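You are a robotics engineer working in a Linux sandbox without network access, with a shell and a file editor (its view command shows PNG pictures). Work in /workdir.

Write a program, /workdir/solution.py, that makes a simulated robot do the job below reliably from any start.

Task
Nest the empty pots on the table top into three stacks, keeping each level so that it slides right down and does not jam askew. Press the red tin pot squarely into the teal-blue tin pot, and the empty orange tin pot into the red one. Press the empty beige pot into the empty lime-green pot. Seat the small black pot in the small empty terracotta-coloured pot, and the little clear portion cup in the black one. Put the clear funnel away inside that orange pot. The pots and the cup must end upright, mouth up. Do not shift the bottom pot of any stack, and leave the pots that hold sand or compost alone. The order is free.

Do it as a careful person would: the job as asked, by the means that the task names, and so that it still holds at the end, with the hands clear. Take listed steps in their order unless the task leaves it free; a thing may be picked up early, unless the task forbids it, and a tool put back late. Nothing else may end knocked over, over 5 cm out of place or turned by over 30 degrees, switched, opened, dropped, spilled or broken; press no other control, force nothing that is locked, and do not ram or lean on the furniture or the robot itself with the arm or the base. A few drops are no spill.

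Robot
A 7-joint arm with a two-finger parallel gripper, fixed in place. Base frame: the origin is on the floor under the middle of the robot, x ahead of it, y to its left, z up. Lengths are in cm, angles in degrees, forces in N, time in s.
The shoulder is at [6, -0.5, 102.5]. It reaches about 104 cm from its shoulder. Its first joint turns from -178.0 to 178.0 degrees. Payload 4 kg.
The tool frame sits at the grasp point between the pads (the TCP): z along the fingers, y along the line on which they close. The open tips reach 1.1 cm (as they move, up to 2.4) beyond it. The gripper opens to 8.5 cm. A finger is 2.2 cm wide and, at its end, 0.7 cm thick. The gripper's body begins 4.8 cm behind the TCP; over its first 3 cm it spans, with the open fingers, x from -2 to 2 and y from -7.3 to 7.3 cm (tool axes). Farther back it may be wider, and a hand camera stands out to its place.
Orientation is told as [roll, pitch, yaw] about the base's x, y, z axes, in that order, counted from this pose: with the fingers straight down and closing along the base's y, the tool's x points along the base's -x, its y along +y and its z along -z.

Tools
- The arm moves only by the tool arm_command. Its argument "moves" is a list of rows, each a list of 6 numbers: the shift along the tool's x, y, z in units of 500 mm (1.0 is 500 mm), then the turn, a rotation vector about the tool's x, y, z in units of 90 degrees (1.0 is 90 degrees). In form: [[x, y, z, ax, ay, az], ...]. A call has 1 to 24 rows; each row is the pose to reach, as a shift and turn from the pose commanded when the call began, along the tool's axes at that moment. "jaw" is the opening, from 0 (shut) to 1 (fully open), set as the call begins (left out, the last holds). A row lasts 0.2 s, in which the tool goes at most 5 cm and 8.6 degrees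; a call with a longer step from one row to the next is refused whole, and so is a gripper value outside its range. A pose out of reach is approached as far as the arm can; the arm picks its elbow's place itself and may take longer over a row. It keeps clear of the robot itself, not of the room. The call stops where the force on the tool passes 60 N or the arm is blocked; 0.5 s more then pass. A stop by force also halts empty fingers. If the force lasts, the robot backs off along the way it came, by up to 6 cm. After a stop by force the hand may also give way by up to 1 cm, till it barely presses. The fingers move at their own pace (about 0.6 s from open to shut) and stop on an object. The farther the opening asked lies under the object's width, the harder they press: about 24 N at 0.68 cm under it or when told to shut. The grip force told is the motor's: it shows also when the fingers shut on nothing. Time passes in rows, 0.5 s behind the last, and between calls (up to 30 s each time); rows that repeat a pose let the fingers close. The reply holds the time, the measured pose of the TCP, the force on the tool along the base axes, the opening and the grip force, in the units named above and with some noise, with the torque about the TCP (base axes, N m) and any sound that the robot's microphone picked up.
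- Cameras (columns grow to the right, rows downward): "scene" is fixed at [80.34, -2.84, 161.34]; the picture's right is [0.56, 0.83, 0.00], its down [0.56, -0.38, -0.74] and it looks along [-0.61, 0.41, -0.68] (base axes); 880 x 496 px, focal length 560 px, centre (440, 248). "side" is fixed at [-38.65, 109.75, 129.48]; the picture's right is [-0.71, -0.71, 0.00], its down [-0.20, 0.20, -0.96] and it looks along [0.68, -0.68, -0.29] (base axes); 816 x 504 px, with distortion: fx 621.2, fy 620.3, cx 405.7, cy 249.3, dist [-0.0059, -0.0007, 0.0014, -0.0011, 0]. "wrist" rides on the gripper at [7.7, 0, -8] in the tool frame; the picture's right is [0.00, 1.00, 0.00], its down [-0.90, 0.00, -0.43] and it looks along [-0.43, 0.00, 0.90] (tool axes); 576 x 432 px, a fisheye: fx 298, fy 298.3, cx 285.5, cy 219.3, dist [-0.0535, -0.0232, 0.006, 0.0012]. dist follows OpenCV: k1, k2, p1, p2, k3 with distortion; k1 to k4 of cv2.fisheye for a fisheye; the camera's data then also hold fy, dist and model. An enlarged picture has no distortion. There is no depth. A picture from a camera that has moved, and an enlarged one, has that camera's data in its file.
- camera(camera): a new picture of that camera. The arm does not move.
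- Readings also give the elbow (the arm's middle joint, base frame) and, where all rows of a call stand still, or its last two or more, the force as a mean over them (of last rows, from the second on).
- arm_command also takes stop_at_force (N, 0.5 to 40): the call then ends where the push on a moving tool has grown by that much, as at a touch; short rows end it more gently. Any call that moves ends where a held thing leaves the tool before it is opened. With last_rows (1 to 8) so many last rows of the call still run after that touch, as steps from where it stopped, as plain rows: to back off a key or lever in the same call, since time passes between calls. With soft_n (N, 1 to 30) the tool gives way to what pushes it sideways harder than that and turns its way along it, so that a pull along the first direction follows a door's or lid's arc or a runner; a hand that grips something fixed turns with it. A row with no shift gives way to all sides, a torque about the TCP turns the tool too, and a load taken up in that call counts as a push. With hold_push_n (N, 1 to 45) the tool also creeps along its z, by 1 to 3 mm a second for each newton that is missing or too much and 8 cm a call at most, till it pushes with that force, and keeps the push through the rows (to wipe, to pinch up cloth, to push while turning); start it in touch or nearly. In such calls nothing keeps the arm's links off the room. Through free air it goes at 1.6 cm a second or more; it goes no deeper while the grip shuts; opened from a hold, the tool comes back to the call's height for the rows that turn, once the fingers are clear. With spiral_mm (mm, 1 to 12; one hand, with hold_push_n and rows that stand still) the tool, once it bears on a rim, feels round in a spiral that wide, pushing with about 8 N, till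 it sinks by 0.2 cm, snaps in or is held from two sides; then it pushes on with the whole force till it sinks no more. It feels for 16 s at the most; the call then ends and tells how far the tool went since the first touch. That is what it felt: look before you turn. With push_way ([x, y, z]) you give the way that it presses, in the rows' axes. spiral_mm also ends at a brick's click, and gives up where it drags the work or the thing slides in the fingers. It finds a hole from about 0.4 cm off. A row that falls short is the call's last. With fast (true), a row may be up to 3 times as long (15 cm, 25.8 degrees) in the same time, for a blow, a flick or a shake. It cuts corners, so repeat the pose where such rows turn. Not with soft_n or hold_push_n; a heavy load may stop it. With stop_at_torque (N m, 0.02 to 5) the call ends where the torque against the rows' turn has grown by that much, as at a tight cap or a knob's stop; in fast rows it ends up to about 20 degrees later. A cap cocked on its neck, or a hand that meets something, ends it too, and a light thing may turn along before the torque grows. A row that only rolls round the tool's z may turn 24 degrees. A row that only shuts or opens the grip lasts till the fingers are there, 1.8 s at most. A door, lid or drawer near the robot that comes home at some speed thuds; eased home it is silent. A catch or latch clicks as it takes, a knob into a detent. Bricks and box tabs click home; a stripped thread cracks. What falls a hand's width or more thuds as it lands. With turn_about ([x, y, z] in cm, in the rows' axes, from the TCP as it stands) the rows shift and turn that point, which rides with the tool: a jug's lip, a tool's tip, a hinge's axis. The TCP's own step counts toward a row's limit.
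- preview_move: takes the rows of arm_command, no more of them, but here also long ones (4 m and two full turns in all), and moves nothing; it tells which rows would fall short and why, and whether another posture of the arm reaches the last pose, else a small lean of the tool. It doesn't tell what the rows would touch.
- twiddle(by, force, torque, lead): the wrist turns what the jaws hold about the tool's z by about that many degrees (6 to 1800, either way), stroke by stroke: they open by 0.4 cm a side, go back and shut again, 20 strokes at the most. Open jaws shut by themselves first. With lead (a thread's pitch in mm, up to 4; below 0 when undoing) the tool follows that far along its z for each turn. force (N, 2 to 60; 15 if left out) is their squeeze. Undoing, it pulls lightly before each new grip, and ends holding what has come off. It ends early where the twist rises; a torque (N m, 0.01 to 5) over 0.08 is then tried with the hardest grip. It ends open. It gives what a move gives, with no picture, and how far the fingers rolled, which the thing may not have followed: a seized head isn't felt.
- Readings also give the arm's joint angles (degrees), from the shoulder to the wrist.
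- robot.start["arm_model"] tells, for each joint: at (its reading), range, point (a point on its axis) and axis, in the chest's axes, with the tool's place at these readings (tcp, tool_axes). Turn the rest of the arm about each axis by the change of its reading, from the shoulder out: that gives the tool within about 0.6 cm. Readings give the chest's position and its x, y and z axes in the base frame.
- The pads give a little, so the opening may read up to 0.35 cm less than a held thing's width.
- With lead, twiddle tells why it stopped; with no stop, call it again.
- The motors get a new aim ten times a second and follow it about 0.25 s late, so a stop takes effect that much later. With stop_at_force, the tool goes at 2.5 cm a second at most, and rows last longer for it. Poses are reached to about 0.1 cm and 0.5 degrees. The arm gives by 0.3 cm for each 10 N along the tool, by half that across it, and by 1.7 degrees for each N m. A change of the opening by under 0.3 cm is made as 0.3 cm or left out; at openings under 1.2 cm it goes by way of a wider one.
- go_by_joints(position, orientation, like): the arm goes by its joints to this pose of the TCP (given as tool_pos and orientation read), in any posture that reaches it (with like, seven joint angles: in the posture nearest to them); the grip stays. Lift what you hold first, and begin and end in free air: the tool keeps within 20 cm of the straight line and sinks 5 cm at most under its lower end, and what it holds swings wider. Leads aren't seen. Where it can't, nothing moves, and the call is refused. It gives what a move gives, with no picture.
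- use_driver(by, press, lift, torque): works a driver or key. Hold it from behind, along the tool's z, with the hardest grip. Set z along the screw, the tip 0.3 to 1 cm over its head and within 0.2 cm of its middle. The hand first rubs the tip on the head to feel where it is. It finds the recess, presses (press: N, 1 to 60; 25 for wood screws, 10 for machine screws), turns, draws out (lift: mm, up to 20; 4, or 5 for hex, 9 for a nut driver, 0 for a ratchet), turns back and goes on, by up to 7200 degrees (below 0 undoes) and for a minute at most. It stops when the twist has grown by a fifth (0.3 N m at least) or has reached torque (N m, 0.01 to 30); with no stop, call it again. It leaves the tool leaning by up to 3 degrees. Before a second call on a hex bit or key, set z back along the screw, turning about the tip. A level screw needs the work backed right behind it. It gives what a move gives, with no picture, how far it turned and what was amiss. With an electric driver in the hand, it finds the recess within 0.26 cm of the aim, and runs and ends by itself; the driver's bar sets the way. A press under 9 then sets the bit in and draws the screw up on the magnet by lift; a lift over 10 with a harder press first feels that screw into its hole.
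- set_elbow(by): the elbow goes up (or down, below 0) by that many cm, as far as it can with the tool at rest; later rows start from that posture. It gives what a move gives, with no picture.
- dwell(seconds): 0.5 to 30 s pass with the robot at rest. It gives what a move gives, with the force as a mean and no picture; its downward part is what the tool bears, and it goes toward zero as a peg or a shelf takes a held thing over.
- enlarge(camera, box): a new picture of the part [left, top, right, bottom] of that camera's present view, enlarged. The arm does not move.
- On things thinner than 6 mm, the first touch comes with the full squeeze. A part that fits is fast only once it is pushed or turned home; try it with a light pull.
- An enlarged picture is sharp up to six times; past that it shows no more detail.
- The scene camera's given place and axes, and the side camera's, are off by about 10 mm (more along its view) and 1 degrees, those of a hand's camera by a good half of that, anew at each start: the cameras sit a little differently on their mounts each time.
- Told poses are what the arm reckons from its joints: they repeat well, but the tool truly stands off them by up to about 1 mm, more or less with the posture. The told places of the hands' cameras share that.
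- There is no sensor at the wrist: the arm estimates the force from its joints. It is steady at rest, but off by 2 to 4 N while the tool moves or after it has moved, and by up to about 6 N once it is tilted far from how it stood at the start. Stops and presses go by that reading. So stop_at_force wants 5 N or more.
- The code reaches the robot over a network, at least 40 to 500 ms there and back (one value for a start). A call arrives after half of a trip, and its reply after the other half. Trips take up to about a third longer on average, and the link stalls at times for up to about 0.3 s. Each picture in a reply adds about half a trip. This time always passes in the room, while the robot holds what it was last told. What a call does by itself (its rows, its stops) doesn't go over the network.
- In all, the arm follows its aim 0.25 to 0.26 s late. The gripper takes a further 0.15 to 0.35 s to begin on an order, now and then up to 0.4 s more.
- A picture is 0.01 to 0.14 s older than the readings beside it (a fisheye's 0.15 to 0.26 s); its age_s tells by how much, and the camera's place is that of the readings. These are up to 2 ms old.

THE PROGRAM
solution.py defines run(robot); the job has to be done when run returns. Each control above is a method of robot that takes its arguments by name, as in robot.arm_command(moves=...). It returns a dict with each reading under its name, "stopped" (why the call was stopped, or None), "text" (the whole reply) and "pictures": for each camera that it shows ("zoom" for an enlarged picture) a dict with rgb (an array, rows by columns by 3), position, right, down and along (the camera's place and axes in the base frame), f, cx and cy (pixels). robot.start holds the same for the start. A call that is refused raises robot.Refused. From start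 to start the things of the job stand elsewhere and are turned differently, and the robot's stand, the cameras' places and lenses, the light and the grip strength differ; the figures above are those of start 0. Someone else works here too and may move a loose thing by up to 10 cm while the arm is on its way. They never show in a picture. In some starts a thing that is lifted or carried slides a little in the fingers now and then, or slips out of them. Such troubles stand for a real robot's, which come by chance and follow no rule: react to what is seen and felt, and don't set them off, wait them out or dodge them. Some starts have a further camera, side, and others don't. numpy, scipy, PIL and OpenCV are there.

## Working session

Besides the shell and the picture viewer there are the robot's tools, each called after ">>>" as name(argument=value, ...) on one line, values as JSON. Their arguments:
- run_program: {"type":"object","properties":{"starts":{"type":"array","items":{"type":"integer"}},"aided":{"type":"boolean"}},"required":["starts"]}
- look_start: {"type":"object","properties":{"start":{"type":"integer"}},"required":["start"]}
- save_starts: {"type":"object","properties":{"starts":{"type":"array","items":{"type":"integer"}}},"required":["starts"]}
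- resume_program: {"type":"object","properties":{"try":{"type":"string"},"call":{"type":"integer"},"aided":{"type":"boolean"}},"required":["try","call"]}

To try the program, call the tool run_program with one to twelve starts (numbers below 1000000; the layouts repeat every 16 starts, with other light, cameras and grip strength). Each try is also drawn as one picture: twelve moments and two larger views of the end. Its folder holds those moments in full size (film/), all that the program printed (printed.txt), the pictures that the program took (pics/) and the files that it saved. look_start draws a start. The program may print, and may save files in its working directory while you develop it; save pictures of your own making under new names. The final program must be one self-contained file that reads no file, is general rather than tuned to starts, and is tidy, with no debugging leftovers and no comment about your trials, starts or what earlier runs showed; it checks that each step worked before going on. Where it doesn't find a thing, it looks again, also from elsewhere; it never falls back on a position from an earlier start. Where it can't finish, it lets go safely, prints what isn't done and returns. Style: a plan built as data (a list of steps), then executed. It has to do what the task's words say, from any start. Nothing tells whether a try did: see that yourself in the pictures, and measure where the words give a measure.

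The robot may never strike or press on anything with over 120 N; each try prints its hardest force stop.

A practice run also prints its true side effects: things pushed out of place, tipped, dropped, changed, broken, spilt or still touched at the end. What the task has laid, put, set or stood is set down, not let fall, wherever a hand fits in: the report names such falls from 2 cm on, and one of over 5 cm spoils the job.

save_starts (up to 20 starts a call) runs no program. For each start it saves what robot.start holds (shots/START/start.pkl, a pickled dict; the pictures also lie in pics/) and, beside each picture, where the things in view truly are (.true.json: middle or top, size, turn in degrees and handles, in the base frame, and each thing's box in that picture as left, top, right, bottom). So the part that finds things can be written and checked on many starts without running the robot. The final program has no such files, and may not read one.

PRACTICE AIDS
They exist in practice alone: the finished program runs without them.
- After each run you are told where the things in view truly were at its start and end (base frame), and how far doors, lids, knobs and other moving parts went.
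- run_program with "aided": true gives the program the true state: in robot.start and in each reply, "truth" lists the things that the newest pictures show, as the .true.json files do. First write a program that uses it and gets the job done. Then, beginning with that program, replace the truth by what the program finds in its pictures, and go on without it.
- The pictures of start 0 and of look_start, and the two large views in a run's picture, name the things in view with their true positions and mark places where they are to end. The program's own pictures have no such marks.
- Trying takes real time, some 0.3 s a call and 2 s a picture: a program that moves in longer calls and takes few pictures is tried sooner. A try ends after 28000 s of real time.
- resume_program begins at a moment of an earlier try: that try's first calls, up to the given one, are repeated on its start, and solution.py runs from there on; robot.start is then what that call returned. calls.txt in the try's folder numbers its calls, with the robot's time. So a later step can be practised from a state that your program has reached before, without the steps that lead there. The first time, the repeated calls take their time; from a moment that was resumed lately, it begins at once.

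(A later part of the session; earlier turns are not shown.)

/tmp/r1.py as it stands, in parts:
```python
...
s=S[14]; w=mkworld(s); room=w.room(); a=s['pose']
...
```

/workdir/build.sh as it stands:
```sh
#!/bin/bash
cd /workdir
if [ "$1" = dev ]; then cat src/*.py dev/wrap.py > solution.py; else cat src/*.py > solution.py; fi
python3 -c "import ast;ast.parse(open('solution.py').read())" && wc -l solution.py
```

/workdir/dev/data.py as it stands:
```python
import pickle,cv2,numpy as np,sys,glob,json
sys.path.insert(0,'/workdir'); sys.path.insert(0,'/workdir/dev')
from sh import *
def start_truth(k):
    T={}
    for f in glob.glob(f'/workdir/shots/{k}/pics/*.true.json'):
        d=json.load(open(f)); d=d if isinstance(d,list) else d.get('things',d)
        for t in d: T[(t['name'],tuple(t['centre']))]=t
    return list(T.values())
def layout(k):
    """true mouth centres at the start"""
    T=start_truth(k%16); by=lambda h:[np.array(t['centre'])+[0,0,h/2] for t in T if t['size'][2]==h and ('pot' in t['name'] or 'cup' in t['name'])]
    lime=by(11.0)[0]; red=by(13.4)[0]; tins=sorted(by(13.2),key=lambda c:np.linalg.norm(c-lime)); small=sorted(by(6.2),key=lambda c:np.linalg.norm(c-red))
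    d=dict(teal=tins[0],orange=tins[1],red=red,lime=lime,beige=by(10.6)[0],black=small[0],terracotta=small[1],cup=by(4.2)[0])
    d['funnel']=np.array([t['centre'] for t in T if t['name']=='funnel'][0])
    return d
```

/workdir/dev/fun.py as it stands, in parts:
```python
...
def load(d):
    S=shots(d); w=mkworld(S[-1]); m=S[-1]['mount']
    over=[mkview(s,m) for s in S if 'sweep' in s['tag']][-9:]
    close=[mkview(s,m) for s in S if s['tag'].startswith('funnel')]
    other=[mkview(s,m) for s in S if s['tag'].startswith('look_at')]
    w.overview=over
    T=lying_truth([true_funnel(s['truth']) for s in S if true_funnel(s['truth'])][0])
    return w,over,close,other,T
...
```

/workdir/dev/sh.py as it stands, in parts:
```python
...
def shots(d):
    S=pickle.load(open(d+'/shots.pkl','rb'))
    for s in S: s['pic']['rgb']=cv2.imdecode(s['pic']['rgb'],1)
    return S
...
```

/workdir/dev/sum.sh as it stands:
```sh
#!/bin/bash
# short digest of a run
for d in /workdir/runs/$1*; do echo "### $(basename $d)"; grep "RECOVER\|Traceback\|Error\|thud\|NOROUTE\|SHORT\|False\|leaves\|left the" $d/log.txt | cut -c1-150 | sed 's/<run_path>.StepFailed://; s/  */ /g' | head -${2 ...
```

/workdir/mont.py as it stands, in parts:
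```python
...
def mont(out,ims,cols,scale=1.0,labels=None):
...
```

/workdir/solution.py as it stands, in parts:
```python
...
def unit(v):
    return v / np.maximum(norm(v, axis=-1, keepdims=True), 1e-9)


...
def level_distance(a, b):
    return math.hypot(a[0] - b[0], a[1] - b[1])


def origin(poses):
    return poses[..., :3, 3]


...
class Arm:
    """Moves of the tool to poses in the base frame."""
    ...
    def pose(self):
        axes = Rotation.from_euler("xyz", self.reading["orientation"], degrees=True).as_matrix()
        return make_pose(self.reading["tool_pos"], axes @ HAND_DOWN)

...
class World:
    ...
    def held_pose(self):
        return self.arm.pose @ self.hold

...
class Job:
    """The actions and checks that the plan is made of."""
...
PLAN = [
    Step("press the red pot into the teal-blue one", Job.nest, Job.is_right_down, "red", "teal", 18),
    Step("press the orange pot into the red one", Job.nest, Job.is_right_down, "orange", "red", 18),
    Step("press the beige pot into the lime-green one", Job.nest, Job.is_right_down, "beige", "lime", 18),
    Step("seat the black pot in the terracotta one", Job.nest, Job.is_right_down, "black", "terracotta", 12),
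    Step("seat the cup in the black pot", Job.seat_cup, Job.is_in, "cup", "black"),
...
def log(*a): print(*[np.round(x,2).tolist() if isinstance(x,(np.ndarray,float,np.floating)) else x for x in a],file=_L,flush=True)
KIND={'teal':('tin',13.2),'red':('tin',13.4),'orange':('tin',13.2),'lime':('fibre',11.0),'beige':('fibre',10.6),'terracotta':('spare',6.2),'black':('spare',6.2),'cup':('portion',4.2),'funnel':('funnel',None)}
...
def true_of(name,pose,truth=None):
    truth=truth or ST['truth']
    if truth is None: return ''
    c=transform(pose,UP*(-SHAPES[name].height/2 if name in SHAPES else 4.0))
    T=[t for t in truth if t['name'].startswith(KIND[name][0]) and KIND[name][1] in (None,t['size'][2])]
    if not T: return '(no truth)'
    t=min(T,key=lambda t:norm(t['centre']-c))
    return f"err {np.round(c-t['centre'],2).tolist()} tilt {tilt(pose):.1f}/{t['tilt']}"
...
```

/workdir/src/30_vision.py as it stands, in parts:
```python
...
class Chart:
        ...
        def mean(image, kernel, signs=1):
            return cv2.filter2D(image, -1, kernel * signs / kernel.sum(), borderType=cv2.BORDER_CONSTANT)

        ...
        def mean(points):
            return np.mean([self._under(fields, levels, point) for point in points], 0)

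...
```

>>> run_program(starts=[88,89,90,91,92,93], aided=true)

```text
start 88: the program ran to its end; ended at 677 s after 306 calls; force stops 0; side effects: none; picture: runs/056_start88/film.png
truly, at the start (base frame, cm): tin plant pot middle [51.0, 41.9, 91.7], turned -25.0 degrees; tin plant pot middle [29.7, 36.8, 91.6], turned 135.0 degrees; tin plant pot middle [43.0, 19.4, 91.6], turned 147.0 degrees; fibre plant pot middle [49.9, 58.2, 90.3], turned 135.0 degrees; fibre plant pot middle [35.4, 52.3, 90.5], turned 135.0 degrees; spare nursery pot middle [65.1, 39.6, 88.1], turned 135.0 degrees; spare nursery pot middle [16.4, 73.1, 88.1], turned -73.0 degrees; portion cup middle [11.3, 65.1, 87.1], turned 135.0 degrees; funnel middle [24.4, 58.2, 86.6], turned 100.0 degrees; cork stopper middle [21.3, 22.7, 87.2], turned -175.0 degrees; planting stick middle [28.9, 22.6, 85.2], turned 99.0 degrees
truly, at the end (base frame, cm): tin plant pot middle [29.7, 36.9, 95.4], turned -64.0 degrees; tin plant pot middle [29.7, 36.9, 91.6], turned 134.0 degrees; tin plant pot middle [29.7, 36.9, 97.7], turned 167.0 degrees; fibre plant pot middle [35.4, 52.3, 93.3], turned 75.0 degrees; fibre plant pot middle [35.4, 52.3, 90.5], turned 135.0 degrees; spare nursery pot middle [16.1, 73.1, 90.3], turned -155.0 degrees; spare nursery pot middle [16.1, 73.1, 88.1], turned -70.0 degrees; portion cup middle [16.0, 72.7, 89.7], turned 19.0 degrees; funnel middle [29.6, 36.9, 95.5], turned -63.0 degrees; cork stopper middle [21.3, 22.7, 87.2], turned -175.0 degrees; planting stick middle [28.9, 22.6, 85.2], turned 99.0 degrees; cork stopper middle [10.8, 31.5, 87.2], turned 135.0 degrees; pebble middle [16.0, 48.8, 90.9], turned -57.0 degrees; terrarium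 middle [7.9, 48.9, 98.5], turned 135.0 degrees; pebble middle [6.9, 51.5, 91.0], turned -176.0 degrees
All steps are done.

start 89: the program ran to its end; ended at 593 s after 304 calls; force stops 0; side effects: none; picture: runs/056_start89/film.png
truly, at the start (base frame, cm): tin plant pot middle [54.5, 38.4, 91.7], turned -25.0 degrees; tin plant pot middle [33.2, 33.2, 91.6], turned 135.0 degrees; tin plant pot middle [47.5, 17.5, 91.6], turned -37.0 degrees; fibre plant pot middle [53.4, 54.7, 90.3], turned 135.0 degrees; fibre plant pot middle [38.9, 48.8, 90.5], turned 135.0 degrees; spare nursery pot middle [68.6, 36.1, 88.1], turned 135.0 degrees; spare nursery pot middle [20.0, 68.4, 88.1], turned 133.0 degrees; portion cup middle [14.8, 61.5, 87.1], turned 135.0 degrees; funnel middle [28.0, 54.7, 86.6], turned 100.0 degrees; terrarium middle [11.4, 45.4, 98.5], turned 135.0 degrees; pebble middle [10.4, 48.0, 91.0], turned -176.0 degrees; pebble middle [19.5, 45.2, 90.9], turned -57.0 degrees; cork stopper middle [14.4, 27.9, 87.2], turned 135.0 degrees; cork stopper middle [24.8, 19.1, 87.2], turned -175.0 degrees; pebble middle [24.8, 53.6, 85.9], turned 173.0 degrees; planting stick middle [32.4, 19.1, 85.2], turned 99.0 degrees
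truly, at the end (base frame, cm): tin plant pot middle [33.2, 33.4, 95.4], turned -74.0 degrees; tin plant pot middle [33.2, 33.4, 91.6], turned 133.0 degrees; tin plant pot middle [33.2, 33.4, 98.2], turned -5.0 degrees; fibre plant pot middle [38.9, 48.7, 93.1], turned 64.0 degrees; fibre plant pot middle [38.9, 48.7, 90.5], turned 136.0 degrees; spare nursery pot middle [19.9, 68.6, 90.2], turned 163.0 degrees; spare nursery pot middle [19.9, 68.6, 88.1], turned 133.0 degrees; funnel middle [33.1, 33.6, 96.0], turned -68.0 degrees; cork stopper middle [24.8, 19.1, 87.2], turned -175.0 degrees; planting stick middle [32.4, 19.1, 85.2], turned 99.0 degrees; pebble middle [19.5, 45.2, 90.9], turned -57.0 degrees; cork stopper middle [14.4, 27.9, 87.2], turned 135.0 degrees; terrarium middle [11.4, 45.4, 98.5], turned 135.0 degrees; pebble middle [10.4, 48.0, 91.0], turned -176.0 degrees
All steps are done.

start 90: the program ran to its end; ended at 756 s after 318 calls; force stops 0; side effects: none; picture: runs/056_start90/film.png
truly, at the start (base frame, cm): tin plant pot middle [47.5, 38.4, 91.7], turned -25.0 degrees; tin plant pot middle [26.2, 33.2, 91.6], turned 135.0 degrees; tin plant pot middle [42.2, 16.1, 91.6], turned -148.0 degrees; fibre plant pot middle [46.4, 54.7, 90.3], turned 135.0 degrees; fibre plant pot middle [31.8, 48.8, 90.5], turned 135.0 degrees; spare nursery pot middle [61.9, 32.8, 88.1], turned -129.0 degrees; spare nursery pot middle [13.9, 68.4, 88.1], turned 77.0 degrees; portion cup middle [7.8, 61.5, 87.1], turned 135.0 degrees; funnel middle [20.9, 54.7, 86.6], turned 100.0 degrees; planting stick middle [25.3, 19.1, 85.2], turned 99.0 degrees; cork stopper middle [17.8, 19.1, 87.2], turned -175.0 degrees
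truly, at the end (base frame, cm): tin plant pot middle [26.0, 33.6, 95.4], turned -63.0 degrees; tin plant pot middle [26.0, 33.6, 91.6], turned 136.0 degrees; tin plant pot middle [26.0, 33.6, 98.0], turned -145.0 degrees; fibre plant pot middle [31.8, 48.7, 93.2], turned 40.0 degrees; fibre plant pot middle [31.8, 48.7, 90.5], turned 136.0 degrees; spare nursery pot middle [13.8, 68.7, 90.3], turned -77.0 degrees; spare nursery pot middle [13.8, 68.7, 88.1], turned 76.0 degrees; portion cup middle [13.7, 68.7, 89.7], turned -25.0 degrees; funnel middle [26.2, 33.7, 95.8], turned -5.0 degrees; pebble middle [12.5, 45.2, 90.9], turned -57.0 degrees; cork stopper middle [17.8, 19.1, 87.2], turned -175.0 degrees; terrarium middle [4.3, 45.4, 98.5], turned 135.0 degrees; cork stopper middle [7.3, 27.9, 87.2], turned 135.0 degrees; pebble middle [3.3, 48.0, 91.0], turned -176.0 degrees; planting stick middle [25.3, 19.1, 85.2], turned 99.0 degrees; pebble middle [17.7, 53.6, 85.9], turned 173.0 degrees
All steps are done.

start 91: the program ran to its end; ended at 722 s after 302 calls; force stops 0; side effects: none; picture: runs/056_start91/film.png
truly, at the start (base frame, cm): tin plant pot middle [51.0, 34.8, 91.7], turned -25.0 degrees; tin plant pot middle [29.7, 29.7, 91.6], turned 135.0 degrees; tin plant pot middle [43.3, 12.9, 91.6], turned -8.0 degrees; fibre plant pot middle [49.9, 51.1, 90.3], turned 135.0 degrees; fibre plant pot middle [35.4, 45.3, 90.5], turned 135.0 degrees; spare nursery pot middle [65.1, 32.5, 88.1], turned 135.0 degrees; spare nursery pot middle [18.4, 63.6, 88.1], turned 135.0 degrees; portion cup middle [11.3, 58.0, 87.1], turned 135.0 degrees; funnel middle [24.4, 51.2, 86.6], turned 100.0 degrees; planting stick middle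 [28.9, 15.6, 85.2], turned 99.0 degrees; cork stopper middle [21.3, 15.6, 87.2], turned -175.0 degrees; planting stick middle [55.7, 39.2, 85.2], turned 105.0 degrees; pebble middle [16.0, 41.7, 90.9], turned -57.0 degrees; cork stopper middle [10.8, 24.4, 87.2], turned 135.0 degrees; planting stick middle [30.3, 53.2, 85.2], turned 78.0 degrees; pebble middle [21.3, 50.1, 85.9], turned 173.0 degrees
truly, at the end (base frame, cm): tin plant pot middle [29.5, 29.9, 95.4], turned -73.0 degrees; tin plant pot middle [29.5, 29.8, 91.6], turned 134.0 degrees; tin plant pot middle [29.5, 29.9, 98.0], turned -1.0 degrees; fibre plant pot middle [35.2, 45.0, 93.0], turned 64.0 degrees; fibre plant pot middle [35.2, 45.0, 90.5], turned 137.0 degrees; spare nursery pot middle [18.3, 63.7, 90.2], turned 140.0 degrees; spare nursery pot middle [18.3, 63.7, 88.1], turned 136.0 degrees; portion cup middle [18.2, 63.6, 89.6], turned -100.0 degrees; funnel middle [29.4, 30.1, 95.7], turned -82.0 degrees; cork stopper middle [21.3, 15.6, 87.2], turned -175.0 degrees; planting stick middle [28.9, 15.6, 85.2], turned 99.0 degrees; pebble middle [16.0, 41.7, 90.9], turned -57.0 degrees; cork stopper middle [10.8, 24.4, 87.2], turned 135.0 degrees; terrarium middle [7.9, 41.9, 98.5], turned 135.0 degrees; pebble middle [6.9, 44.4, 91.0], turned -176.0 degrees; pebble middle [21.3, 50.1, 85.9], turned 173.0 degrees
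All steps are done.

start 92: the program ran to its end; ended at 573 s after 289 calls; force stops 0; side effects: none; picture: runs/056_start92/film.png
truly, at the start (base frame, cm): tin plant pot middle [43.9, 41.9, 91.7], turned -25.0 degrees; tin plant pot middle [22.6, 36.8, 91.6], turned 135.0 degrees; tin plant pot middle [34.4, 27.4, 91.6], turned 38.0 degrees; fibre plant pot middle [42.8, 58.2, 90.3], turned 135.0 degrees; fibre plant pot middle [28.3, 52.3, 90.5], turned 135.0 degrees; spare nursery pot middle [58.0, 39.6, 88.1], turned 135.0 degrees; spare nursery pot middle [11.3, 70.7, 88.1], turned 135.0 degrees; portion cup middle [4.2, 65.1, 87.1], turned 135.0 degrees; funnel middle [17.4, 58.2, 86.6], turned 100.0 degrees; pebble middle [8.9, 48.8, 90.9], turned -57.0 degrees; cork stopper middle [14.2, 22.7, 87.2], turned -175.0 degrees; cork stopper middle [3.8, 31.5, 87.2], turned 135.0 degrees; planting stick middle [21.8, 22.6, 85.2], turned 99.0 degrees; terrarium middle [0.8, 48.9, 98.5], turned 135.0 degrees; pebble middle [-0.2, 51.5, 91.0], turned -176.0 degrees; pebble middle [14.2, 57.1, 85.9], turned 173.0 degrees
truly, at the end (base frame, cm): tin plant pot middle [22.3, 36.9, 95.6], turned -33.0 degrees; tin plant pot middle [22.3, 36.9, 91.6], turned 135.0 degrees; tin plant pot middle [22.3, 36.9, 97.8], turned 68.0 degrees; fibre plant pot middle [28.3, 52.4, 93.2], turned -166.0 degrees; fibre plant pot middle [28.3, 52.3, 90.5], turned 135.0 degrees; spare nursery pot middle [11.4, 70.8, 90.5], turned -123.0 degrees; spare nursery pot middle [11.4, 70.8, 88.1], turned 136.0 degrees; portion cup middle [11.2, 70.7, 89.9], turned 3.0 degrees; funnel middle [22.4, 37.1, 95.6], turned -73.0 degrees; cork stopper middle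 [14.2, 22.7, 87.2], turned -175.0 degrees; planting stick middle [21.8, 22.6, 85.2], turned 99.0 degrees; pebble middle [8.9, 48.8, 90.9], turned -57.0 degrees; cork stopper middle [3.8, 31.5, 87.2], turned 135.0 degrees; terrarium middle [0.8, 48.9, 98.5], turned 135.0 degrees; pebble middle [-0.2, 51.5, 91.0], turned -176.0 degrees
All steps are done.

start 93: the program ran to its end; ended at 679 s after 299 calls; force stops 0; side effects: none; picture: runs/056_start93/film.png
truly, at the start (base frame, cm): tin plant pot middle [51.0, 34.8, 91.7], turned -25.0 degrees; tin plant pot middle [29.7, 29.7, 91.6], turned 135.0 degrees; tin plant pot middle [44.3, 13.8, 91.6], turned 66.0 degrees; fibre plant pot middle [49.9, 51.1, 90.3], turned 135.0 degrees; fibre plant pot middle [35.4, 45.3, 90.5], turned 135.0 degrees; spare nursery pot middle [64.1, 27.2, 88.1], turned -28.0 degrees; spare nursery pot middle [16.3, 65.3, 88.1], turned 54.0 degrees; portion cup middle [11.3, 58.0, 87.1], turned 135.0 degrees; funnel middle [24.4, 51.2, 86.6], turned 100.0 degrees; cork stopper middle [21.3, 15.6, 87.2], turned -175.0 degrees; planting stick middle [28.9, 15.6, 85.2], turned 99.0 degrees; pebble middle [16.0, 41.7, 90.9], turned -57.0 degrees; cork stopper middle [10.8, 24.4, 87.2], turned 135.0 degrees; terrarium middle [7.9, 41.9, 98.5], turned 135.0 degrees; pebble middle [6.9, 44.4, 91.0], turned -176.0 degrees; pebble middle [21.3, 50.1, 85.9], turned 173.0 degrees
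truly, at the end (base frame, cm): tin plant pot middle [29.5, 29.8, 95.4], turned -73.0 degrees; tin plant pot middle [29.5, 29.8, 91.6], turned 135.0 degrees; tin plant pot middle [29.5, 29.8, 98.3], turned 66.0 degrees; fibre plant pot middle [35.4, 45.2, 92.6], turned 63.0 degrees; fibre plant pot middle [35.4, 45.2, 90.5], turned 139.0 degrees; spare nursery pot middle [16.2, 65.4, 90.4], turned 3.0 degrees; spare nursery pot middle [16.2, 65.4, 88.1], turned 55.0 degrees; portion cup middle [16.2, 65.3, 89.8], turned -97.0 degrees; funnel middle [29.4, 29.8, 96.1], turned -34.0 degrees; pebble middle [16.0, 41.7, 90.9], turned -57.0 degrees; terrarium middle [7.9, 41.9, 98.5], turned 135.0 degrees; cork stopper middle [10.8, 24.4, 87.2], turned 135.0 degrees; cork stopper middle [21.3, 15.6, 87.2], turned -175.0 degrees; pebble middle [6.9, 44.4, 91.0], turned -176.0 degrees; planting stick middle [28.9, 15.6, 85.2], turned 99.0 degrees; pebble middle [21.3, 50.1, 85.9], turned 173.0 degrees
All steps are done.
```

```bash
cd /workdir && dev/sum.sh 056 30 | grep -v "track funnel 1 False" | cut -c1-140 | head -50
```

```text
### 056_start88
### 056_start89
### 056_start90
### 056_start91
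### 056_start92
### 056_start93
```

```bash
cd /workdir && grep "within cup\|opened" runs/056_start89/log.txt | tail -4 | cut -c1-150; python3 - <<'EOF'
import sys; sys.path.insert(0,'/workdir/dev')
from lib import *
S=shots('/workdir/runs/056_start89')
k=[i for i,s in enumerate(S) if 'find_within:cup' in s['tag']][-1]
for i in range(k,len(S)):
    t=[(x['centre'],x['tilt']) for x in S[i]['truth'] if 'cup' in x['name']]
    if t: last=(i,t)
print(k,len(S),last)
mont('/workdir/v/a.png',[S[k]['pic']['rgb'][...,::-1].copy(),cv2.resize(cv2.imread(sorted(glob.glob('/workdir/runs/056_start89/film/*'))[-1]),(766,432))],2)
EOF
```

```text
 408.9 #44     opened z 92.19 F [-1.9, 0.6, 0.1] w 0.0 24.3 err [-0.02, 0.17, -0.12] tilt 0.4/1
 414.9 #45    within cup True [0.6, 0.7] rise -1.7 off 0.28 err [-0.1, -0.09, 0.15] tilt 0.0/1
 513.0 #57      opened z 87.6 F [3.5, -1.3, 3.2] w 7.55 0.0 err [-0.04, 2.77, 1.09] tilt 32.9/180
 584.1 #64     opened z 100.73 F [0.5, -0.5, 0.9] w 1.55 0.0 err [-0.05, -0.11, 0.09] tilt 0.1/179
45 66 (65, [([19.9, 68.5, 89.6], 1)])
```

View /workdir/v/a.png

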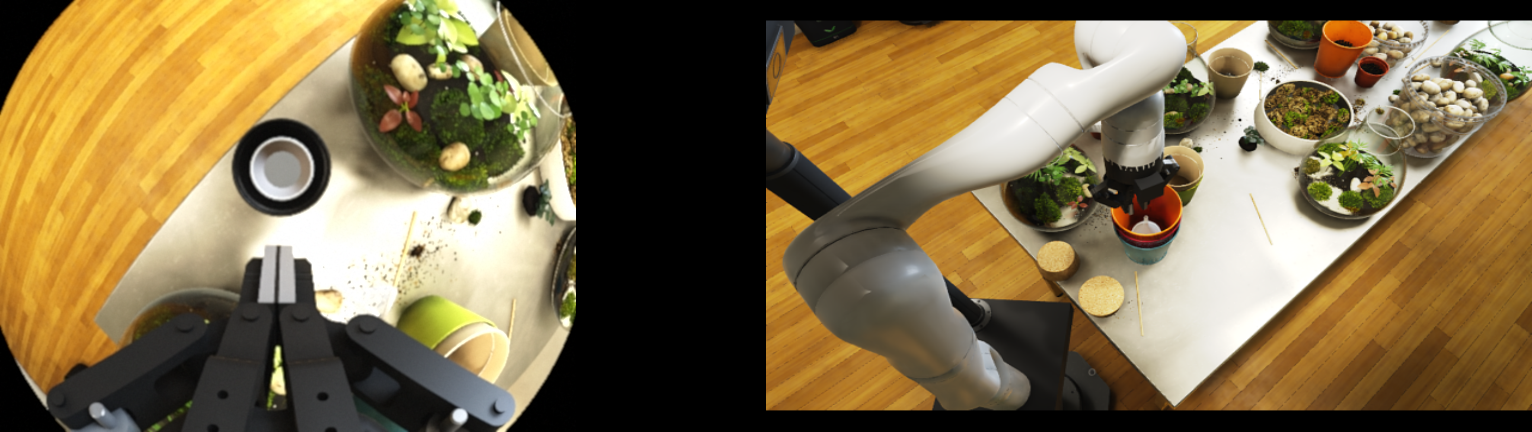

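```bash
cd /workdir && ./build.sh && grep -c "dev\|pickle\|truth" solution.py; cp solution.py dev/candidate1.py; md5sum solution.py
```

```text
1752 solution.py
0
c89a3df1b847711d994c157bcd4d8502  solution.py
```

>>> run_program(starts=[1000,1001,1002,1003,1004,1005], aided=false)

```text
start 1000: the program ran to its end; ended at 735 s after 308 calls; force stops 0; side effects: none; picture: runs/057_start1000/film.png
truly, at the start (base frame, cm): tin plant pot middle [51.0, 41.9, 91.7], turned -25.0 degrees; tin plant pot middle [29.7, 36.8, 91.6], turned 135.0 degrees; tin plant pot middle [43.0, 19.4, 91.6], turned 147.0 degrees; fibre plant pot middle [49.9, 58.2, 90.3], turned 135.0 degrees; fibre plant pot middle [35.4, 52.3, 90.5], turned 135.0 degrees; spare nursery pot middle [65.1, 39.6, 88.1], turned 135.0 degrees; spare nursery pot middle [16.4, 73.1, 88.1], turned -73.0 degrees; portion cup middle [11.3, 65.1, 87.1], turned 135.0 degrees; funnel middle [24.4, 58.2, 86.6], turned 100.0 degrees; cork stopper middle [21.3, 22.7, 87.2], turned -175.0 degrees; planting stick middle [28.9, 22.6, 85.2], turned 99.0 degrees
truly, at the end (base frame, cm): tin plant pot middle [29.4, 36.9, 95.4], turned -63.0 degrees; tin plant pot middle [29.4, 36.9, 91.6], turned 136.0 degrees; tin plant pot middle [29.4, 36.8, 98.2], turned 177.0 degrees; fibre plant pot middle [35.4, 52.3, 93.2], turned -155.0 degrees; fibre plant pot middle [35.4, 52.3, 90.5], turned 135.0 degrees; spare nursery pot middle [16.7, 73.3, 90.4], turned -141.0 degrees; spare nursery pot middle [16.7, 73.3, 88.1], turned -74.0 degrees; portion cup middle [16.6, 73.1, 89.8], turned 32.0 degrees; funnel middle [29.5, 37.0, 96.0], turned -68.0 degrees; cork stopper middle [21.3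, 22.7, 87.2], turned -175.0 degrees; planting stick middle [28.9, 22.6, 85.2], turned 99.0 degrees; cork stopper middle [10.8, 31.5, 87.2], turned 135.0 degrees; pebble middle [16.0, 48.8, 90.9], turned -57.0 degrees; terrarium middle [7.9, 48.9, 98.5], turned 135.0 degrees; pebble middle [6.9, 51.5, 91.0], turned -176.0 degrees
All steps are done.

start 1001: the program ran to its end; ended at 656 s after 300 calls; force stops 0; side effects: none; picture: runs/057_start1001/film.png
truly, at the start (base frame, cm): tin plant pot middle [54.5, 38.4, 91.7], turned -25.0 degrees; tin plant pot middle [33.2, 33.2, 91.6], turned 135.0 degrees; tin plant pot middle [47.5, 17.5, 91.6], turned -37.0 degrees; fibre plant pot middle [53.4, 54.7, 90.3], turned 135.0 degrees; fibre plant pot middle [38.9, 48.8, 90.5], turned 135.0 degrees; spare nursery pot middle [68.6, 36.1, 88.1], turned 135.0 degrees; spare nursery pot middle [20.0, 68.4, 88.1], turned 133.0 degrees; portion cup middle [14.8, 61.5, 87.1], turned 135.0 degrees; funnel middle [28.0, 54.7, 86.6], turned 100.0 degrees; cork stopper middle [24.8, 19.1, 87.2], turned -175.0 degrees; cork stopper middle [14.4, 27.9, 87.2], turned 135.0 degrees; pebble middle [19.5, 45.2, 90.9], turned -57.0 degrees; planting stick middle [32.4, 19.1, 85.2], turned 99.0 degrees; terrarium middle [11.4, 45.4, 98.5], turned 135.0 degrees; pebble middle [10.4, 48.0, 91.0], turned -176.0 degrees; pebble middle [24.8, 53.6, 85.9], turned 173.0 degrees
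truly, at the end (base frame, cm): tin plant pot middle [32.7, 33.3, 95.4], turned -70.0 degrees; tin plant pot middle [32.7, 33.3, 91.6], turned 138.0 degrees; tin plant pot middle [32.7, 33.3, 97.7], turned 10.0 degrees; fibre plant pot middle [38.8, 48.8, 93.2], turned -156.0 degrees; fibre plant pot middle [38.8, 48.7, 90.5], turned 135.0 degrees; spare nursery pot middle [20.0, 68.5, 90.3], turned 165.0 degrees; spare nursery pot middle [20.0, 68.5, 88.1], turned 133.0 degrees; portion cup middle [19.9, 68.5, 89.7], turned 18.0 degrees; funnel middle [32.6, 33.5, 95.5], turned -49.0 degrees; cork stopper middle [24.8, 19.1, 87.2], turned -175.0 degrees; planting stick middle [32.4, 19.1, 85.2], turned 99.0 degrees; pebble middle [19.5, 45.2, 90.9], turned -57.0 degrees; cork stopper middle [14.4, 27.9, 87.2], turned 135.0 degrees; terrarium middle [11.4, 45.4, 98.5], turned 135.0 degrees; pebble middle [10.4, 48.0, 91.0], turned -176.0 degrees
All steps are done.

start 1002: the program ran to its end; ended at 667 s after 311 calls; force stops 0; side effects: none; picture: runs/057_start1002/film.png
truly, at the start (base frame, cm): tin plant pot middle [47.5, 38.4, 91.7], turned -25.0 degrees; tin plant pot middle [26.2, 33.2, 91.6], turned 135.0 degrees; tin plant pot middle [42.2, 16.1, 91.6], turned -148.0 degrees; fibre plant pot middle [46.4, 54.7, 90.3], turned 135.0 degrees; fibre plant pot middle [31.8, 48.8, 90.5], turned 135.0 degrees; spare nursery pot middle [61.9, 32.8, 88.1], turned -129.0 degrees; spare nursery pot middle [13.9, 68.4, 88.1], turned 77.0 degrees; portion cup middle [7.8, 61.5, 87.1], turned 135.0 degrees; funnel middle [20.9, 54.7, 86.6], turned 100.0 degrees; pebble middle [12.5, 45.2, 90.9], turned -57.0 degrees; cork stopper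 middle [17.8, 19.1, 87.2], turned -175.0 degrees; cork stopper middle [7.3, 27.9, 87.2], turned 135.0 degrees; terrarium middle [4.3, 45.4, 98.5], turned 135.0 degrees; planting stick middle [25.3, 19.1, 85.2], turned 99.0 degrees; pebble middle [3.3, 48.0, 91.0], turned -176.0 degrees; pebble middle [17.7, 53.6, 85.9], turned 173.0 degrees
truly, at the end (base frame, cm): tin plant pot middle [25.8, 33.3, 95.4], turned -64.0 degrees; tin plant pot middle [25.8, 33.3, 91.6], turned 136.0 degrees; tin plant pot middle [25.8, 33.3, 97.7], turned -143.0 degrees; fibre plant pot middle [31.7, 48.6, 92.5], turned 59.0 degrees; fibre plant pot middle [31.7, 48.6, 90.5], turned 136.0 degrees; spare nursery pot middle [13.6, 68.7, 90.3], turned -79.0 degrees; spare nursery pot middle [13.6, 68.7, 88.1], turned 76.0 degrees; portion cup middle [13.6, 68.8, 89.7], turned -25.0 degrees; funnel middle [25.9, 33.5, 95.5], turned -71.0 degrees; pebble middle [12.5, 45.2, 90.9], turned -57.0 degrees; cork stopper middle [17.8, 19.1, 87.2], turned -175.0 degrees; cork stopper middle [7.3, 27.9, 87.2], turned 135.0 degrees; terrarium middle [4.3, 45.4, 98.5], turned 135.0 degrees; pebble middle [3.3, 48.0, 91.0], turned -176.0 degrees; planting stick middle [25.3, 19.1, 85.2], turned 99.0 degrees; pebble middle [17.7, 53.6, 85.9], turned 173.0 degrees
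All steps are done.

start 1003: the program ran to its end; ended at 673 s after 320 calls; force stops 0; side effects: none; picture: runs/057_start1003/film.png
truly, at the start (base frame, cm): tin plant pot middle [51.0, 34.8, 91.7], turned -25.0 degrees; tin plant pot middle [29.7, 29.7, 91.6], turned 135.0 degrees; tin plant pot middle [43.3, 12.9, 91.6], turned -8.0 degrees; fibre plant pot middle [49.9, 51.1, 90.3], turned 135.0 degrees; fibre plant pot middle [35.4, 45.3, 90.5], turned 135.0 degrees; spare nursery pot middle [65.1, 32.5, 88.1], turned 135.0 degrees; spare nursery pot middle [18.4, 63.6, 88.1], turned 135.0 degrees; portion cup middle [11.3, 58.0, 87.1], turned 135.0 degrees; funnel middle [24.4, 51.2, 86.6], turned 100.0 degrees; pebble middle [16.0, 41.7, 90.9], turned -57.0 degrees; terrarium middle [7.9, 41.9, 98.5], turned 135.0 degrees; pebble middle [6.9, 44.4, 91.0], turned -176.0 degrees; cork stopper middle [10.8, 24.4, 87.2], turned 135.0 degrees; pebble middle [21.3, 50.1, 85.9], turned 173.0 degrees; cork stopper middle [21.3, 15.6, 87.2], turned -175.0 degrees; planting stick middle [30.3, 53.2, 85.2], turned 78.0 degrees
truly, at the end (base frame, cm): tin plant pot middle [29.3, 29.8, 95.4], turned -73.0 degrees; tin plant pot middle [29.3, 29.8, 91.6], turned 134.0 degrees; tin plant pot middle [29.3, 29.8, 98.3], turned -10.0 degrees; fibre plant pot middle [35.3, 45.2, 93.0], turned 65.0 degrees; fibre plant pot middle [35.2, 45.2, 90.5], turned 137.0 degrees; spare nursery pot middle [18.1, 63.9, 90.2], turned 136.0 degrees; spare nursery pot middle [18.2, 63.9, 88.1], turned 135.0 degrees; portion cup middle [17.8, 63.9, 89.6], turned -103.0 degrees; funnel middle [29.1, 30.0, 96.1], turned -36.0 degrees; pebble middle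 [16.0, 41.7, 90.9], turned -57.0 degrees; terrarium middle [7.9, 41.9, 98.5], turned 135.0 degrees; pebble middle [6.9, 44.4, 91.0], turned -176.0 degrees; cork stopper middle [10.8, 24.4, 87.2], turned 135.0 degrees; cork stopper middle [21.3, 15.6, 87.2], turned -175.0 degrees; planting stick middle [28.9, 15.6, 85.2], turned 99.0 degrees; pebble middle [21.3, 50.1, 85.9], turned 173.0 degrees
press the orange pot into the red one: the move was stopped: stopped in row 6: the held thing left the tool; the commanded pose is now the measured one
All steps are done.

start 1004: the program ran to its end; ended at 585 s after 298 calls; force stops 0; side effects: none; picture: runs/057_start1004/film.png
truly, at the start (base frame, cm): tin plant pot middle [43.9, 41.9, 91.7], turned -25.0 degrees; tin plant pot middle [22.6, 36.8, 91.6], turned 135.0 degrees; tin plant pot middle [34.4, 27.4, 91.6], turned 38.0 degrees; fibre plant pot middle [42.8, 58.2, 90.3], turned 135.0 degrees; fibre plant pot middle [28.3, 52.3, 90.5], turned 135.0 degrees; spare nursery pot middle [58.0, 39.6, 88.1], turned 135.0 degrees; spare nursery pot middle [11.3, 70.7, 88.1], turned 135.0 degrees; portion cup middle [4.2, 65.1, 87.1], turned 135.0 degrees; funnel middle [17.4, 58.2, 86.6], turned 100.0 degrees; planting stick middle [21.8, 22.6, 85.2], turned 99.0 degrees; cork stopper middle [14.2, 22.7, 87.2], turned -175.0 degrees; planting stick middle [48.7, 46.2, 85.2], turned 105.0 degrees
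truly, at the end (base frame, cm): tin plant pot middle [22.5, 36.7, 95.4], turned -37.0 degrees; tin plant pot middle [22.5, 36.7, 91.6], turned 136.0 degrees; tin plant pot middle [22.5, 36.7, 98.3], turned 81.0 degrees; fibre plant pot middle [28.4, 52.4, 93.2], turned -156.0 degrees; fibre plant pot middle [28.4, 52.4, 90.5], turned 135.0 degrees; spare nursery pot middle [11.4, 70.7, 90.4], turned -124.0 degrees; spare nursery pot middle [11.4, 70.7, 88.1], turned 138.0 degrees; portion cup middle [11.2, 70.5, 89.8], turned 1.0 degrees; funnel middle [22.8, 36.7, 96.1], turned -67.0 degrees; pebble middle [8.9, 48.8, 90.9], turned -57.0 degrees; cork stopper middle [14.2, 22.7, 87.2], turned -175.0 degrees; cork stopper middle [3.8, 31.5, 87.2], turned 135.0 degrees; terrarium middle [0.8, 48.9, 98.5], turned 135.0 degrees; planting stick middle [21.8, 22.6, 85.2], turned 99.0 degrees; pebble middle [-0.2, 51.5, 91.0], turned -176.0 degrees; pebble middle [14.2, 57.1, 85.9], turned 173.0 degrees
All steps are done.

start 1005: the program ran to its end; ended at 636 s after 300 calls; force stops 0; side effects: none; picture: runs/057_start1005/film.png
truly, at the start (base frame, cm): tin plant pot middle [51.0, 34.8, 91.7], turned -25.0 degrees; tin plant pot middle [29.7, 29.7, 91.6], turned 135.0 degrees; tin plant pot middle [44.3, 13.8, 91.6], turned 66.0 degrees; fibre plant pot middle [49.9, 51.1, 90.3], turned 135.0 degrees; fibre plant pot middle [35.4, 45.3, 90.5], turned 135.0 degrees; spare nursery pot middle [64.1, 27.2, 88.1], turned -28.0 degrees; spare nursery pot middle [16.3, 65.3, 88.1], turned 54.0 degrees; portion cup middle [11.3, 58.0, 87.1], turned 135.0 degrees; funnel middle [24.4, 51.2, 86.6], turned 100.0 degrees; pebble middle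 [16.0, 41.7, 90.9], turned -57.0 degrees; terrarium middle [7.9, 41.9, 98.5], turned 135.0 degrees; pebble middle [6.9, 44.4, 91.0], turned -176.0 degrees; cork stopper middle [10.8, 24.4, 87.2], turned 135.0 degrees; cork stopper middle [21.3, 15.6, 87.2], turned -175.0 degrees; pebble middle [21.3, 50.1, 85.9], turned 173.0 degrees; planting stick middle [28.9, 15.6, 85.2], turned 99.0 degrees
truly, at the end (base frame, cm): tin plant pot middle [29.0, 29.8, 95.4], turned -73.0 degrees; tin plant pot middle [29.0, 29.8, 91.6], turned 137.0 degrees; tin plant pot middle [29.0, 29.8, 98.3], turned 67.0 degrees; fibre plant pot middle [35.4, 45.2, 93.0], turned 64.0 degrees; fibre plant pot middle [35.4, 45.2, 90.5], turned 137.0 degrees; spare nursery pot middle [16.3, 65.4, 90.3], turned -5.0 degrees; spare nursery pot middle [16.3, 65.3, 88.1], turned 54.0 degrees; portion cup middle [16.3, 65.3, 89.7], turned -95.0 degrees; funnel middle [29.0, 29.9, 96.1], turned -47.0 degrees; cork stopper middle [21.3, 15.6, 87.2], turned -175.0 degrees; planting stick middle [28.9, 15.6, 85.2], turned 99.0 degrees; pebble middle [16.0, 41.7, 90.9], turned -57.0 degrees; cork stopper middle [10.8, 24.4, 87.2], turned 135.0 degrees; terrarium middle [7.9, 41.9, 98.5], turned 135.0 degrees; pebble middle [6.9, 44.4, 91.0], turned -176.0 degrees; pebble middle [21.3, 50.1, 85.9], turned 173.0 degrees
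All steps are done.
```

```bash
cd /workdir && cat > dev/t_shift.py <<'EOF'
import sys,pickle,glob,numpy as np
from numpy.linalg import norm
np.set_printoptions(precision=2,suppress=True,linewidth=200)
K={'teal':('tin',13.2,91.6),'lime':('fibre',11.0,90.5),'terracotta':('spare',6.2,88.1)}
rows={}
for d in sorted(sum((glob.glob(f'/workdir/runs/{p}*') for p in sys.argv[1:]),[])):
    S=pickle.load(open(d+'/shots.pkl','rb'))
    for thing,base in (('red','teal'),('orange','teal'),('funnel','teal'),('beige','lime'),('black','terracotta'),('cup','terracotta')):
        def tr(s):
            T=[t for t in s['truth'] if t['name'].startswith(K[base][0]) and t['size'][2]==K[base][1] and abs(t['centre'][2]-K[base][2])<.3 and norm(np.array(t['centre'][:2])-s['poses'][base][:2,3])<3]
            return np.array(T[0]['centre'][:2]) if T else None
        I=[i for i,s in enumerate(S) if s['tag'].startswith('carry_out:'+thing) and 'sees_target' in s['tag']]
        if not I: continue
        i=I[-1]; a=next((tr(s) for s in S[i::-1] if tr(s) is not None)); b=next((tr(s) for s in S[i+1:] if tr(s) is not None),None)
        if b is None: continue
        est=S[i+1]['poses'][base if thing not in('orange','funnel','cup') else {'orange':'red','funnel':'orange','cup':'black'}[thing]][:2,3]-a
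        p=S[i]['pose'][:2,3]-a; p/=norm(p); q=np.array([-p[1],p[0]]); o=a-(6,0); o/=norm(o); oq=np.array([-o[1],o[0]])
        rows.setdefault(thing,[]).append([*(b-a),(b-a)@p,(b-a)@q,(b-a)@o,(b-a)@oq,*est,norm(b-a)])
print('thing: dx dy | to-pinch, tangent | outward, left | target err x y | norm')
for t,r in rows.items():
    r=np.array(r); print(t,len(r),'\n  mean',r.mean(0),'\n  sd  ',r.std(0),'max',r[:,-1].max().round(2))
EOF
python3 dev/t_shift.py 047 056 037_start77 037_start80 037_start81
```

```text
thing: dx dy | to-pinch, tangent | outward, left | target err x y | norm
red 15 
  mean [-0.11  0.04  0.16  0.06 -0.03  0.12 -0.07  0.04  0.22] 
  sd   [0.16 0.11 0.09 0.12 0.13 0.14 0.09 0.09 0.07] max 0.32
orange 15 
  mean [ 0.04  0.02  0.03 -0.03  0.04 -0.02 -0.01  0.07  0.1 ] 
  sd   [0.09 0.07 0.07 0.09 0.09 0.07 0.08 0.08 0.07] max 0.22
funnel 15 
  mean [0.   0.   0.   0.   0.   0.   0.01 0.06 0.  ] 
  sd   [0.   0.   0.   0.   0.   0.   0.08 0.09 0.  ] max 0.0
beige 15 
  mean [-0.01 -0.09  0.03  0.1  -0.09 -0.04 -0.04 -0.1   0.15] 
  sd   [0.07 0.13 0.06 0.13 0.13 0.06 0.05 0.07 0.09] max 0.36
black 15 
  mean [-0.07  0.07  0.   -0.08  0.06  0.08 -0.01 -0.04  0.16] 
  sd   [0.09 0.11 0.08 0.13 0.11 0.1  0.08 0.1  0.07] max 0.3
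cup 15 
  mean [ 0.    0.02 -0.02 -0.01  0.02  0.    0.06 -0.02  0.05] 
  sd   [0.04 0.05 0.05 0.04 0.05 0.04 0.06 0.14 0.05] max 0.1
```

```bash
cd /workdir && cat > dev/x_shift.py <<'EOF'

PLAN[:]=PLAN[:DEV_N]
Job.withdraw=lambda s:None
_send=Arm.send
def _s(arm,poses,**o):
    a=arm.pose; r=_send(arm,poses,**o); w=ST['world']
    st=[t.split(':')[1] for t in TAG if t.startswith('carry_out')]
    if st:
        base={'red':'teal','orange':'teal','beige':'lime','black':'terracotta'}[st[0]]
        T=[t for t in ST['truth'] if t['name'].startswith(KIND[base][0]) and t['size'][2]==KIND[base][1] and t['centre'][2]<92 and level_distance(t['centre'],origin(w.poses[base]))<3]
        if T and level_distance(origin(arm.pose),T[0]['centre'])<8 and arm.pose[2,3]<w.poses[base][2,3]+22 and not any('look_at' in t for t in TAG):
            c=np.array(T[0]['centre'][:2]); ST.setdefault(base,c)
            log('SH',st[0],TAG[-1][:8],list(o)[:1],'base',c-ST[base],'z',arm.pose[2,3],'miss',origin(arm.pose)-origin(np.asarray(poses)[-1]),'F',arm.reading['contact_force'],'pinch',unit(origin(arm.pose)[:2]-c),true_of(w.held,w.held_pose()) if w.held else '')
    return r
Arm.send=_s
EOF
./build.sh dev; echo "DEV_N=2" >> solution.py; cat dev/x_shift.py >> solution.py
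```

```text
1835 solution.py
```

>>> run_program(starts=[1005,1001], aided=true)

```text
start 1005: the program ran to its end; ended at 1600 s after 679 calls; force stops 0; side effects: stock pot tipped; picture: runs/058_start1005/film.png
truly, at the start (base frame, cm): tin plant pot middle [51.0, 34.8, 91.7], turned -25.0 degrees; tin plant pot middle [29.7, 29.7, 91.6], turned 135.0 degrees; tin plant pot middle [44.3, 13.8, 91.6], turned 66.0 degrees; fibre plant pot middle [49.9, 51.1, 90.3], turned 135.0 degrees; fibre plant pot middle [35.4, 45.3, 90.5], turned 135.0 degrees; spare nursery pot middle [64.1, 27.2, 88.1], turned -28.0 degrees; spare nursery pot middle [16.3, 65.3, 88.1], turned 54.0 degrees; portion cup middle [11.3, 58.0, 87.1], turned 135.0 degrees; funnel middle [24.4, 51.2, 86.6], turned 100.0 degrees; pebble middle [16.0, 41.7, 90.9], turned -57.0 degrees; terrarium middle [7.9, 41.9, 98.5], turned 135.0 degrees; pebble middle [6.9, 44.4, 91.0], turned -176.0 degrees; cork stopper middle [10.8, 24.4, 87.2], turned 135.0 degrees; cork stopper middle [21.3, 15.6, 87.2], turned -175.0 degrees; pebble middle [21.3, 50.1, 85.9], turned 173.0 degrees; planting stick middle [28.9, 15.6, 85.2], turned 99.0 degrees
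truly, at the end (base frame, cm): tin plant pot middle [29.6, 29.8, 95.5], turned -73.0 degrees; tin plant pot middle [29.5, 29.9, 91.6], turned 135.0 degrees; tin plant pot middle [49.7, -67.4, 5.5], turned 2.0 degrees; fibre plant pot middle [49.9, 51.1, 90.3], turned 135.0 degrees; fibre plant pot middle [35.4, 45.3, 90.5], turned 135.0 degrees; spare nursery pot middle [64.1, 27.2, 88.1], turned -28.0 degrees; spare nursery pot middle [16.3, 65.3, 88.1], turned 54.0 degrees; portion cup middle [11.3, 58.0, 87.1], turned 135.0 degrees; funnel middle [24.4, 51.2, 86.6], turned 100.0 degrees; planting stick middle [28.9, 15.6, 85.2], turned 99.0 degrees; cork stopper middle [21.3, 15.6, 87.2], turned -175.0 degrees
press the orange pot into the red one: it does not slide down
press the orange pot into the red one: the orange tin pot is not to be seen
press the orange pot into the red one: the orange tin pot is not to be seen
press the orange pot into the red one: the orange tin pot is not to be seen
press the orange pot into the red one: the orange tin pot is not to be seen
press the orange pot into the red one: the orange tin pot is not to be seen
press the orange pot into the red one: the orange tin pot is not to be seen
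press the orange pot into the red one: the orange tin pot is not to be seen
Not done: press the orange pot into the red one

start 1001: the program ran to its end; ended at 277 s after 122 calls; force stops 0; side effects: none; picture: runs/058_start1001/film.png
truly, at the start (base frame, cm): tin plant pot middle [54.5, 38.4, 91.7], turned -25.0 degrees; tin plant pot middle [33.2, 33.2, 91.6], turned 135.0 degrees; tin plant pot middle [47.5, 17.5, 91.6], turned -37.0 degrees; fibre plant pot middle [53.4, 54.7, 90.3], turned 135.0 degrees; fibre plant pot middle [38.9, 48.8, 90.5], turned 135.0 degrees; spare nursery pot middle [68.6, 36.1, 88.1], turned 135.0 degrees; spare nursery pot middle [20.0, 68.4, 88.1], turned 133.0 degrees; portion cup middle [14.8, 61.5, 87.1], turned 135.0 degrees; funnel middle [28.0, 54.7, 86.6], turned 100.0 degrees; cork stopper middle [24.8, 19.1, 87.2], turned -175.0 degrees; cork stopper middle [14.4, 27.9, 87.2], turned 135.0 degrees; pebble middle [19.5, 45.2, 90.9], turned -57.0 degrees; planting stick middle [32.4, 19.1, 85.2], turned 99.0 degrees; terrarium middle [11.4, 45.4, 98.5], turned 135.0 degrees; pebble middle [10.4, 48.0, 91.0], turned -176.0 degrees; pebble middle [24.8, 53.6, 85.9], turned 173.0 degrees
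truly, at the end (base frame, cm): tin plant pot middle [32.9, 33.4, 95.4], turned -73.0 degrees; tin plant pot middle [32.9, 33.4, 91.6], turned 135.0 degrees; tin plant pot middle [32.9, 33.4, 98.0], turned 10.0 degrees; fibre plant pot middle [53.4, 54.7, 90.3], turned 135.0 degrees; fibre plant pot middle [38.9, 48.8, 90.5], turned 135.0 degrees; spare nursery pot middle [68.6, 36.1, 88.1], turned 135.0 degrees; spare nursery pot middle [20.0, 68.4, 88.1], turned 133.0 degrees; portion cup middle [14.8, 61.5, 87.1], turned 135.0 degrees; funnel middle [28.0, 54.7, 86.6], turned 100.0 degrees; pebble middle [19.5, 45.2, 90.9], turned -57.0 degrees; terrarium middle [11.4, 45.4, 98.5], turned 135.0 degrees; pebble middle [10.4, 48.0, 91.0], turned -176.0 degrees; cork stopper middle [14.4, 27.9, 87.2], turned 135.0 degrees; pebble middle [24.8, 53.6, 85.9], turned 173.0 degrees; cork stopper middle [24.8, 19.1, 87.2], turned -175.0 degrees; planting stick middle [32.4, 19.1, 85.2], turned 99.0 degrees
All steps are done.
```

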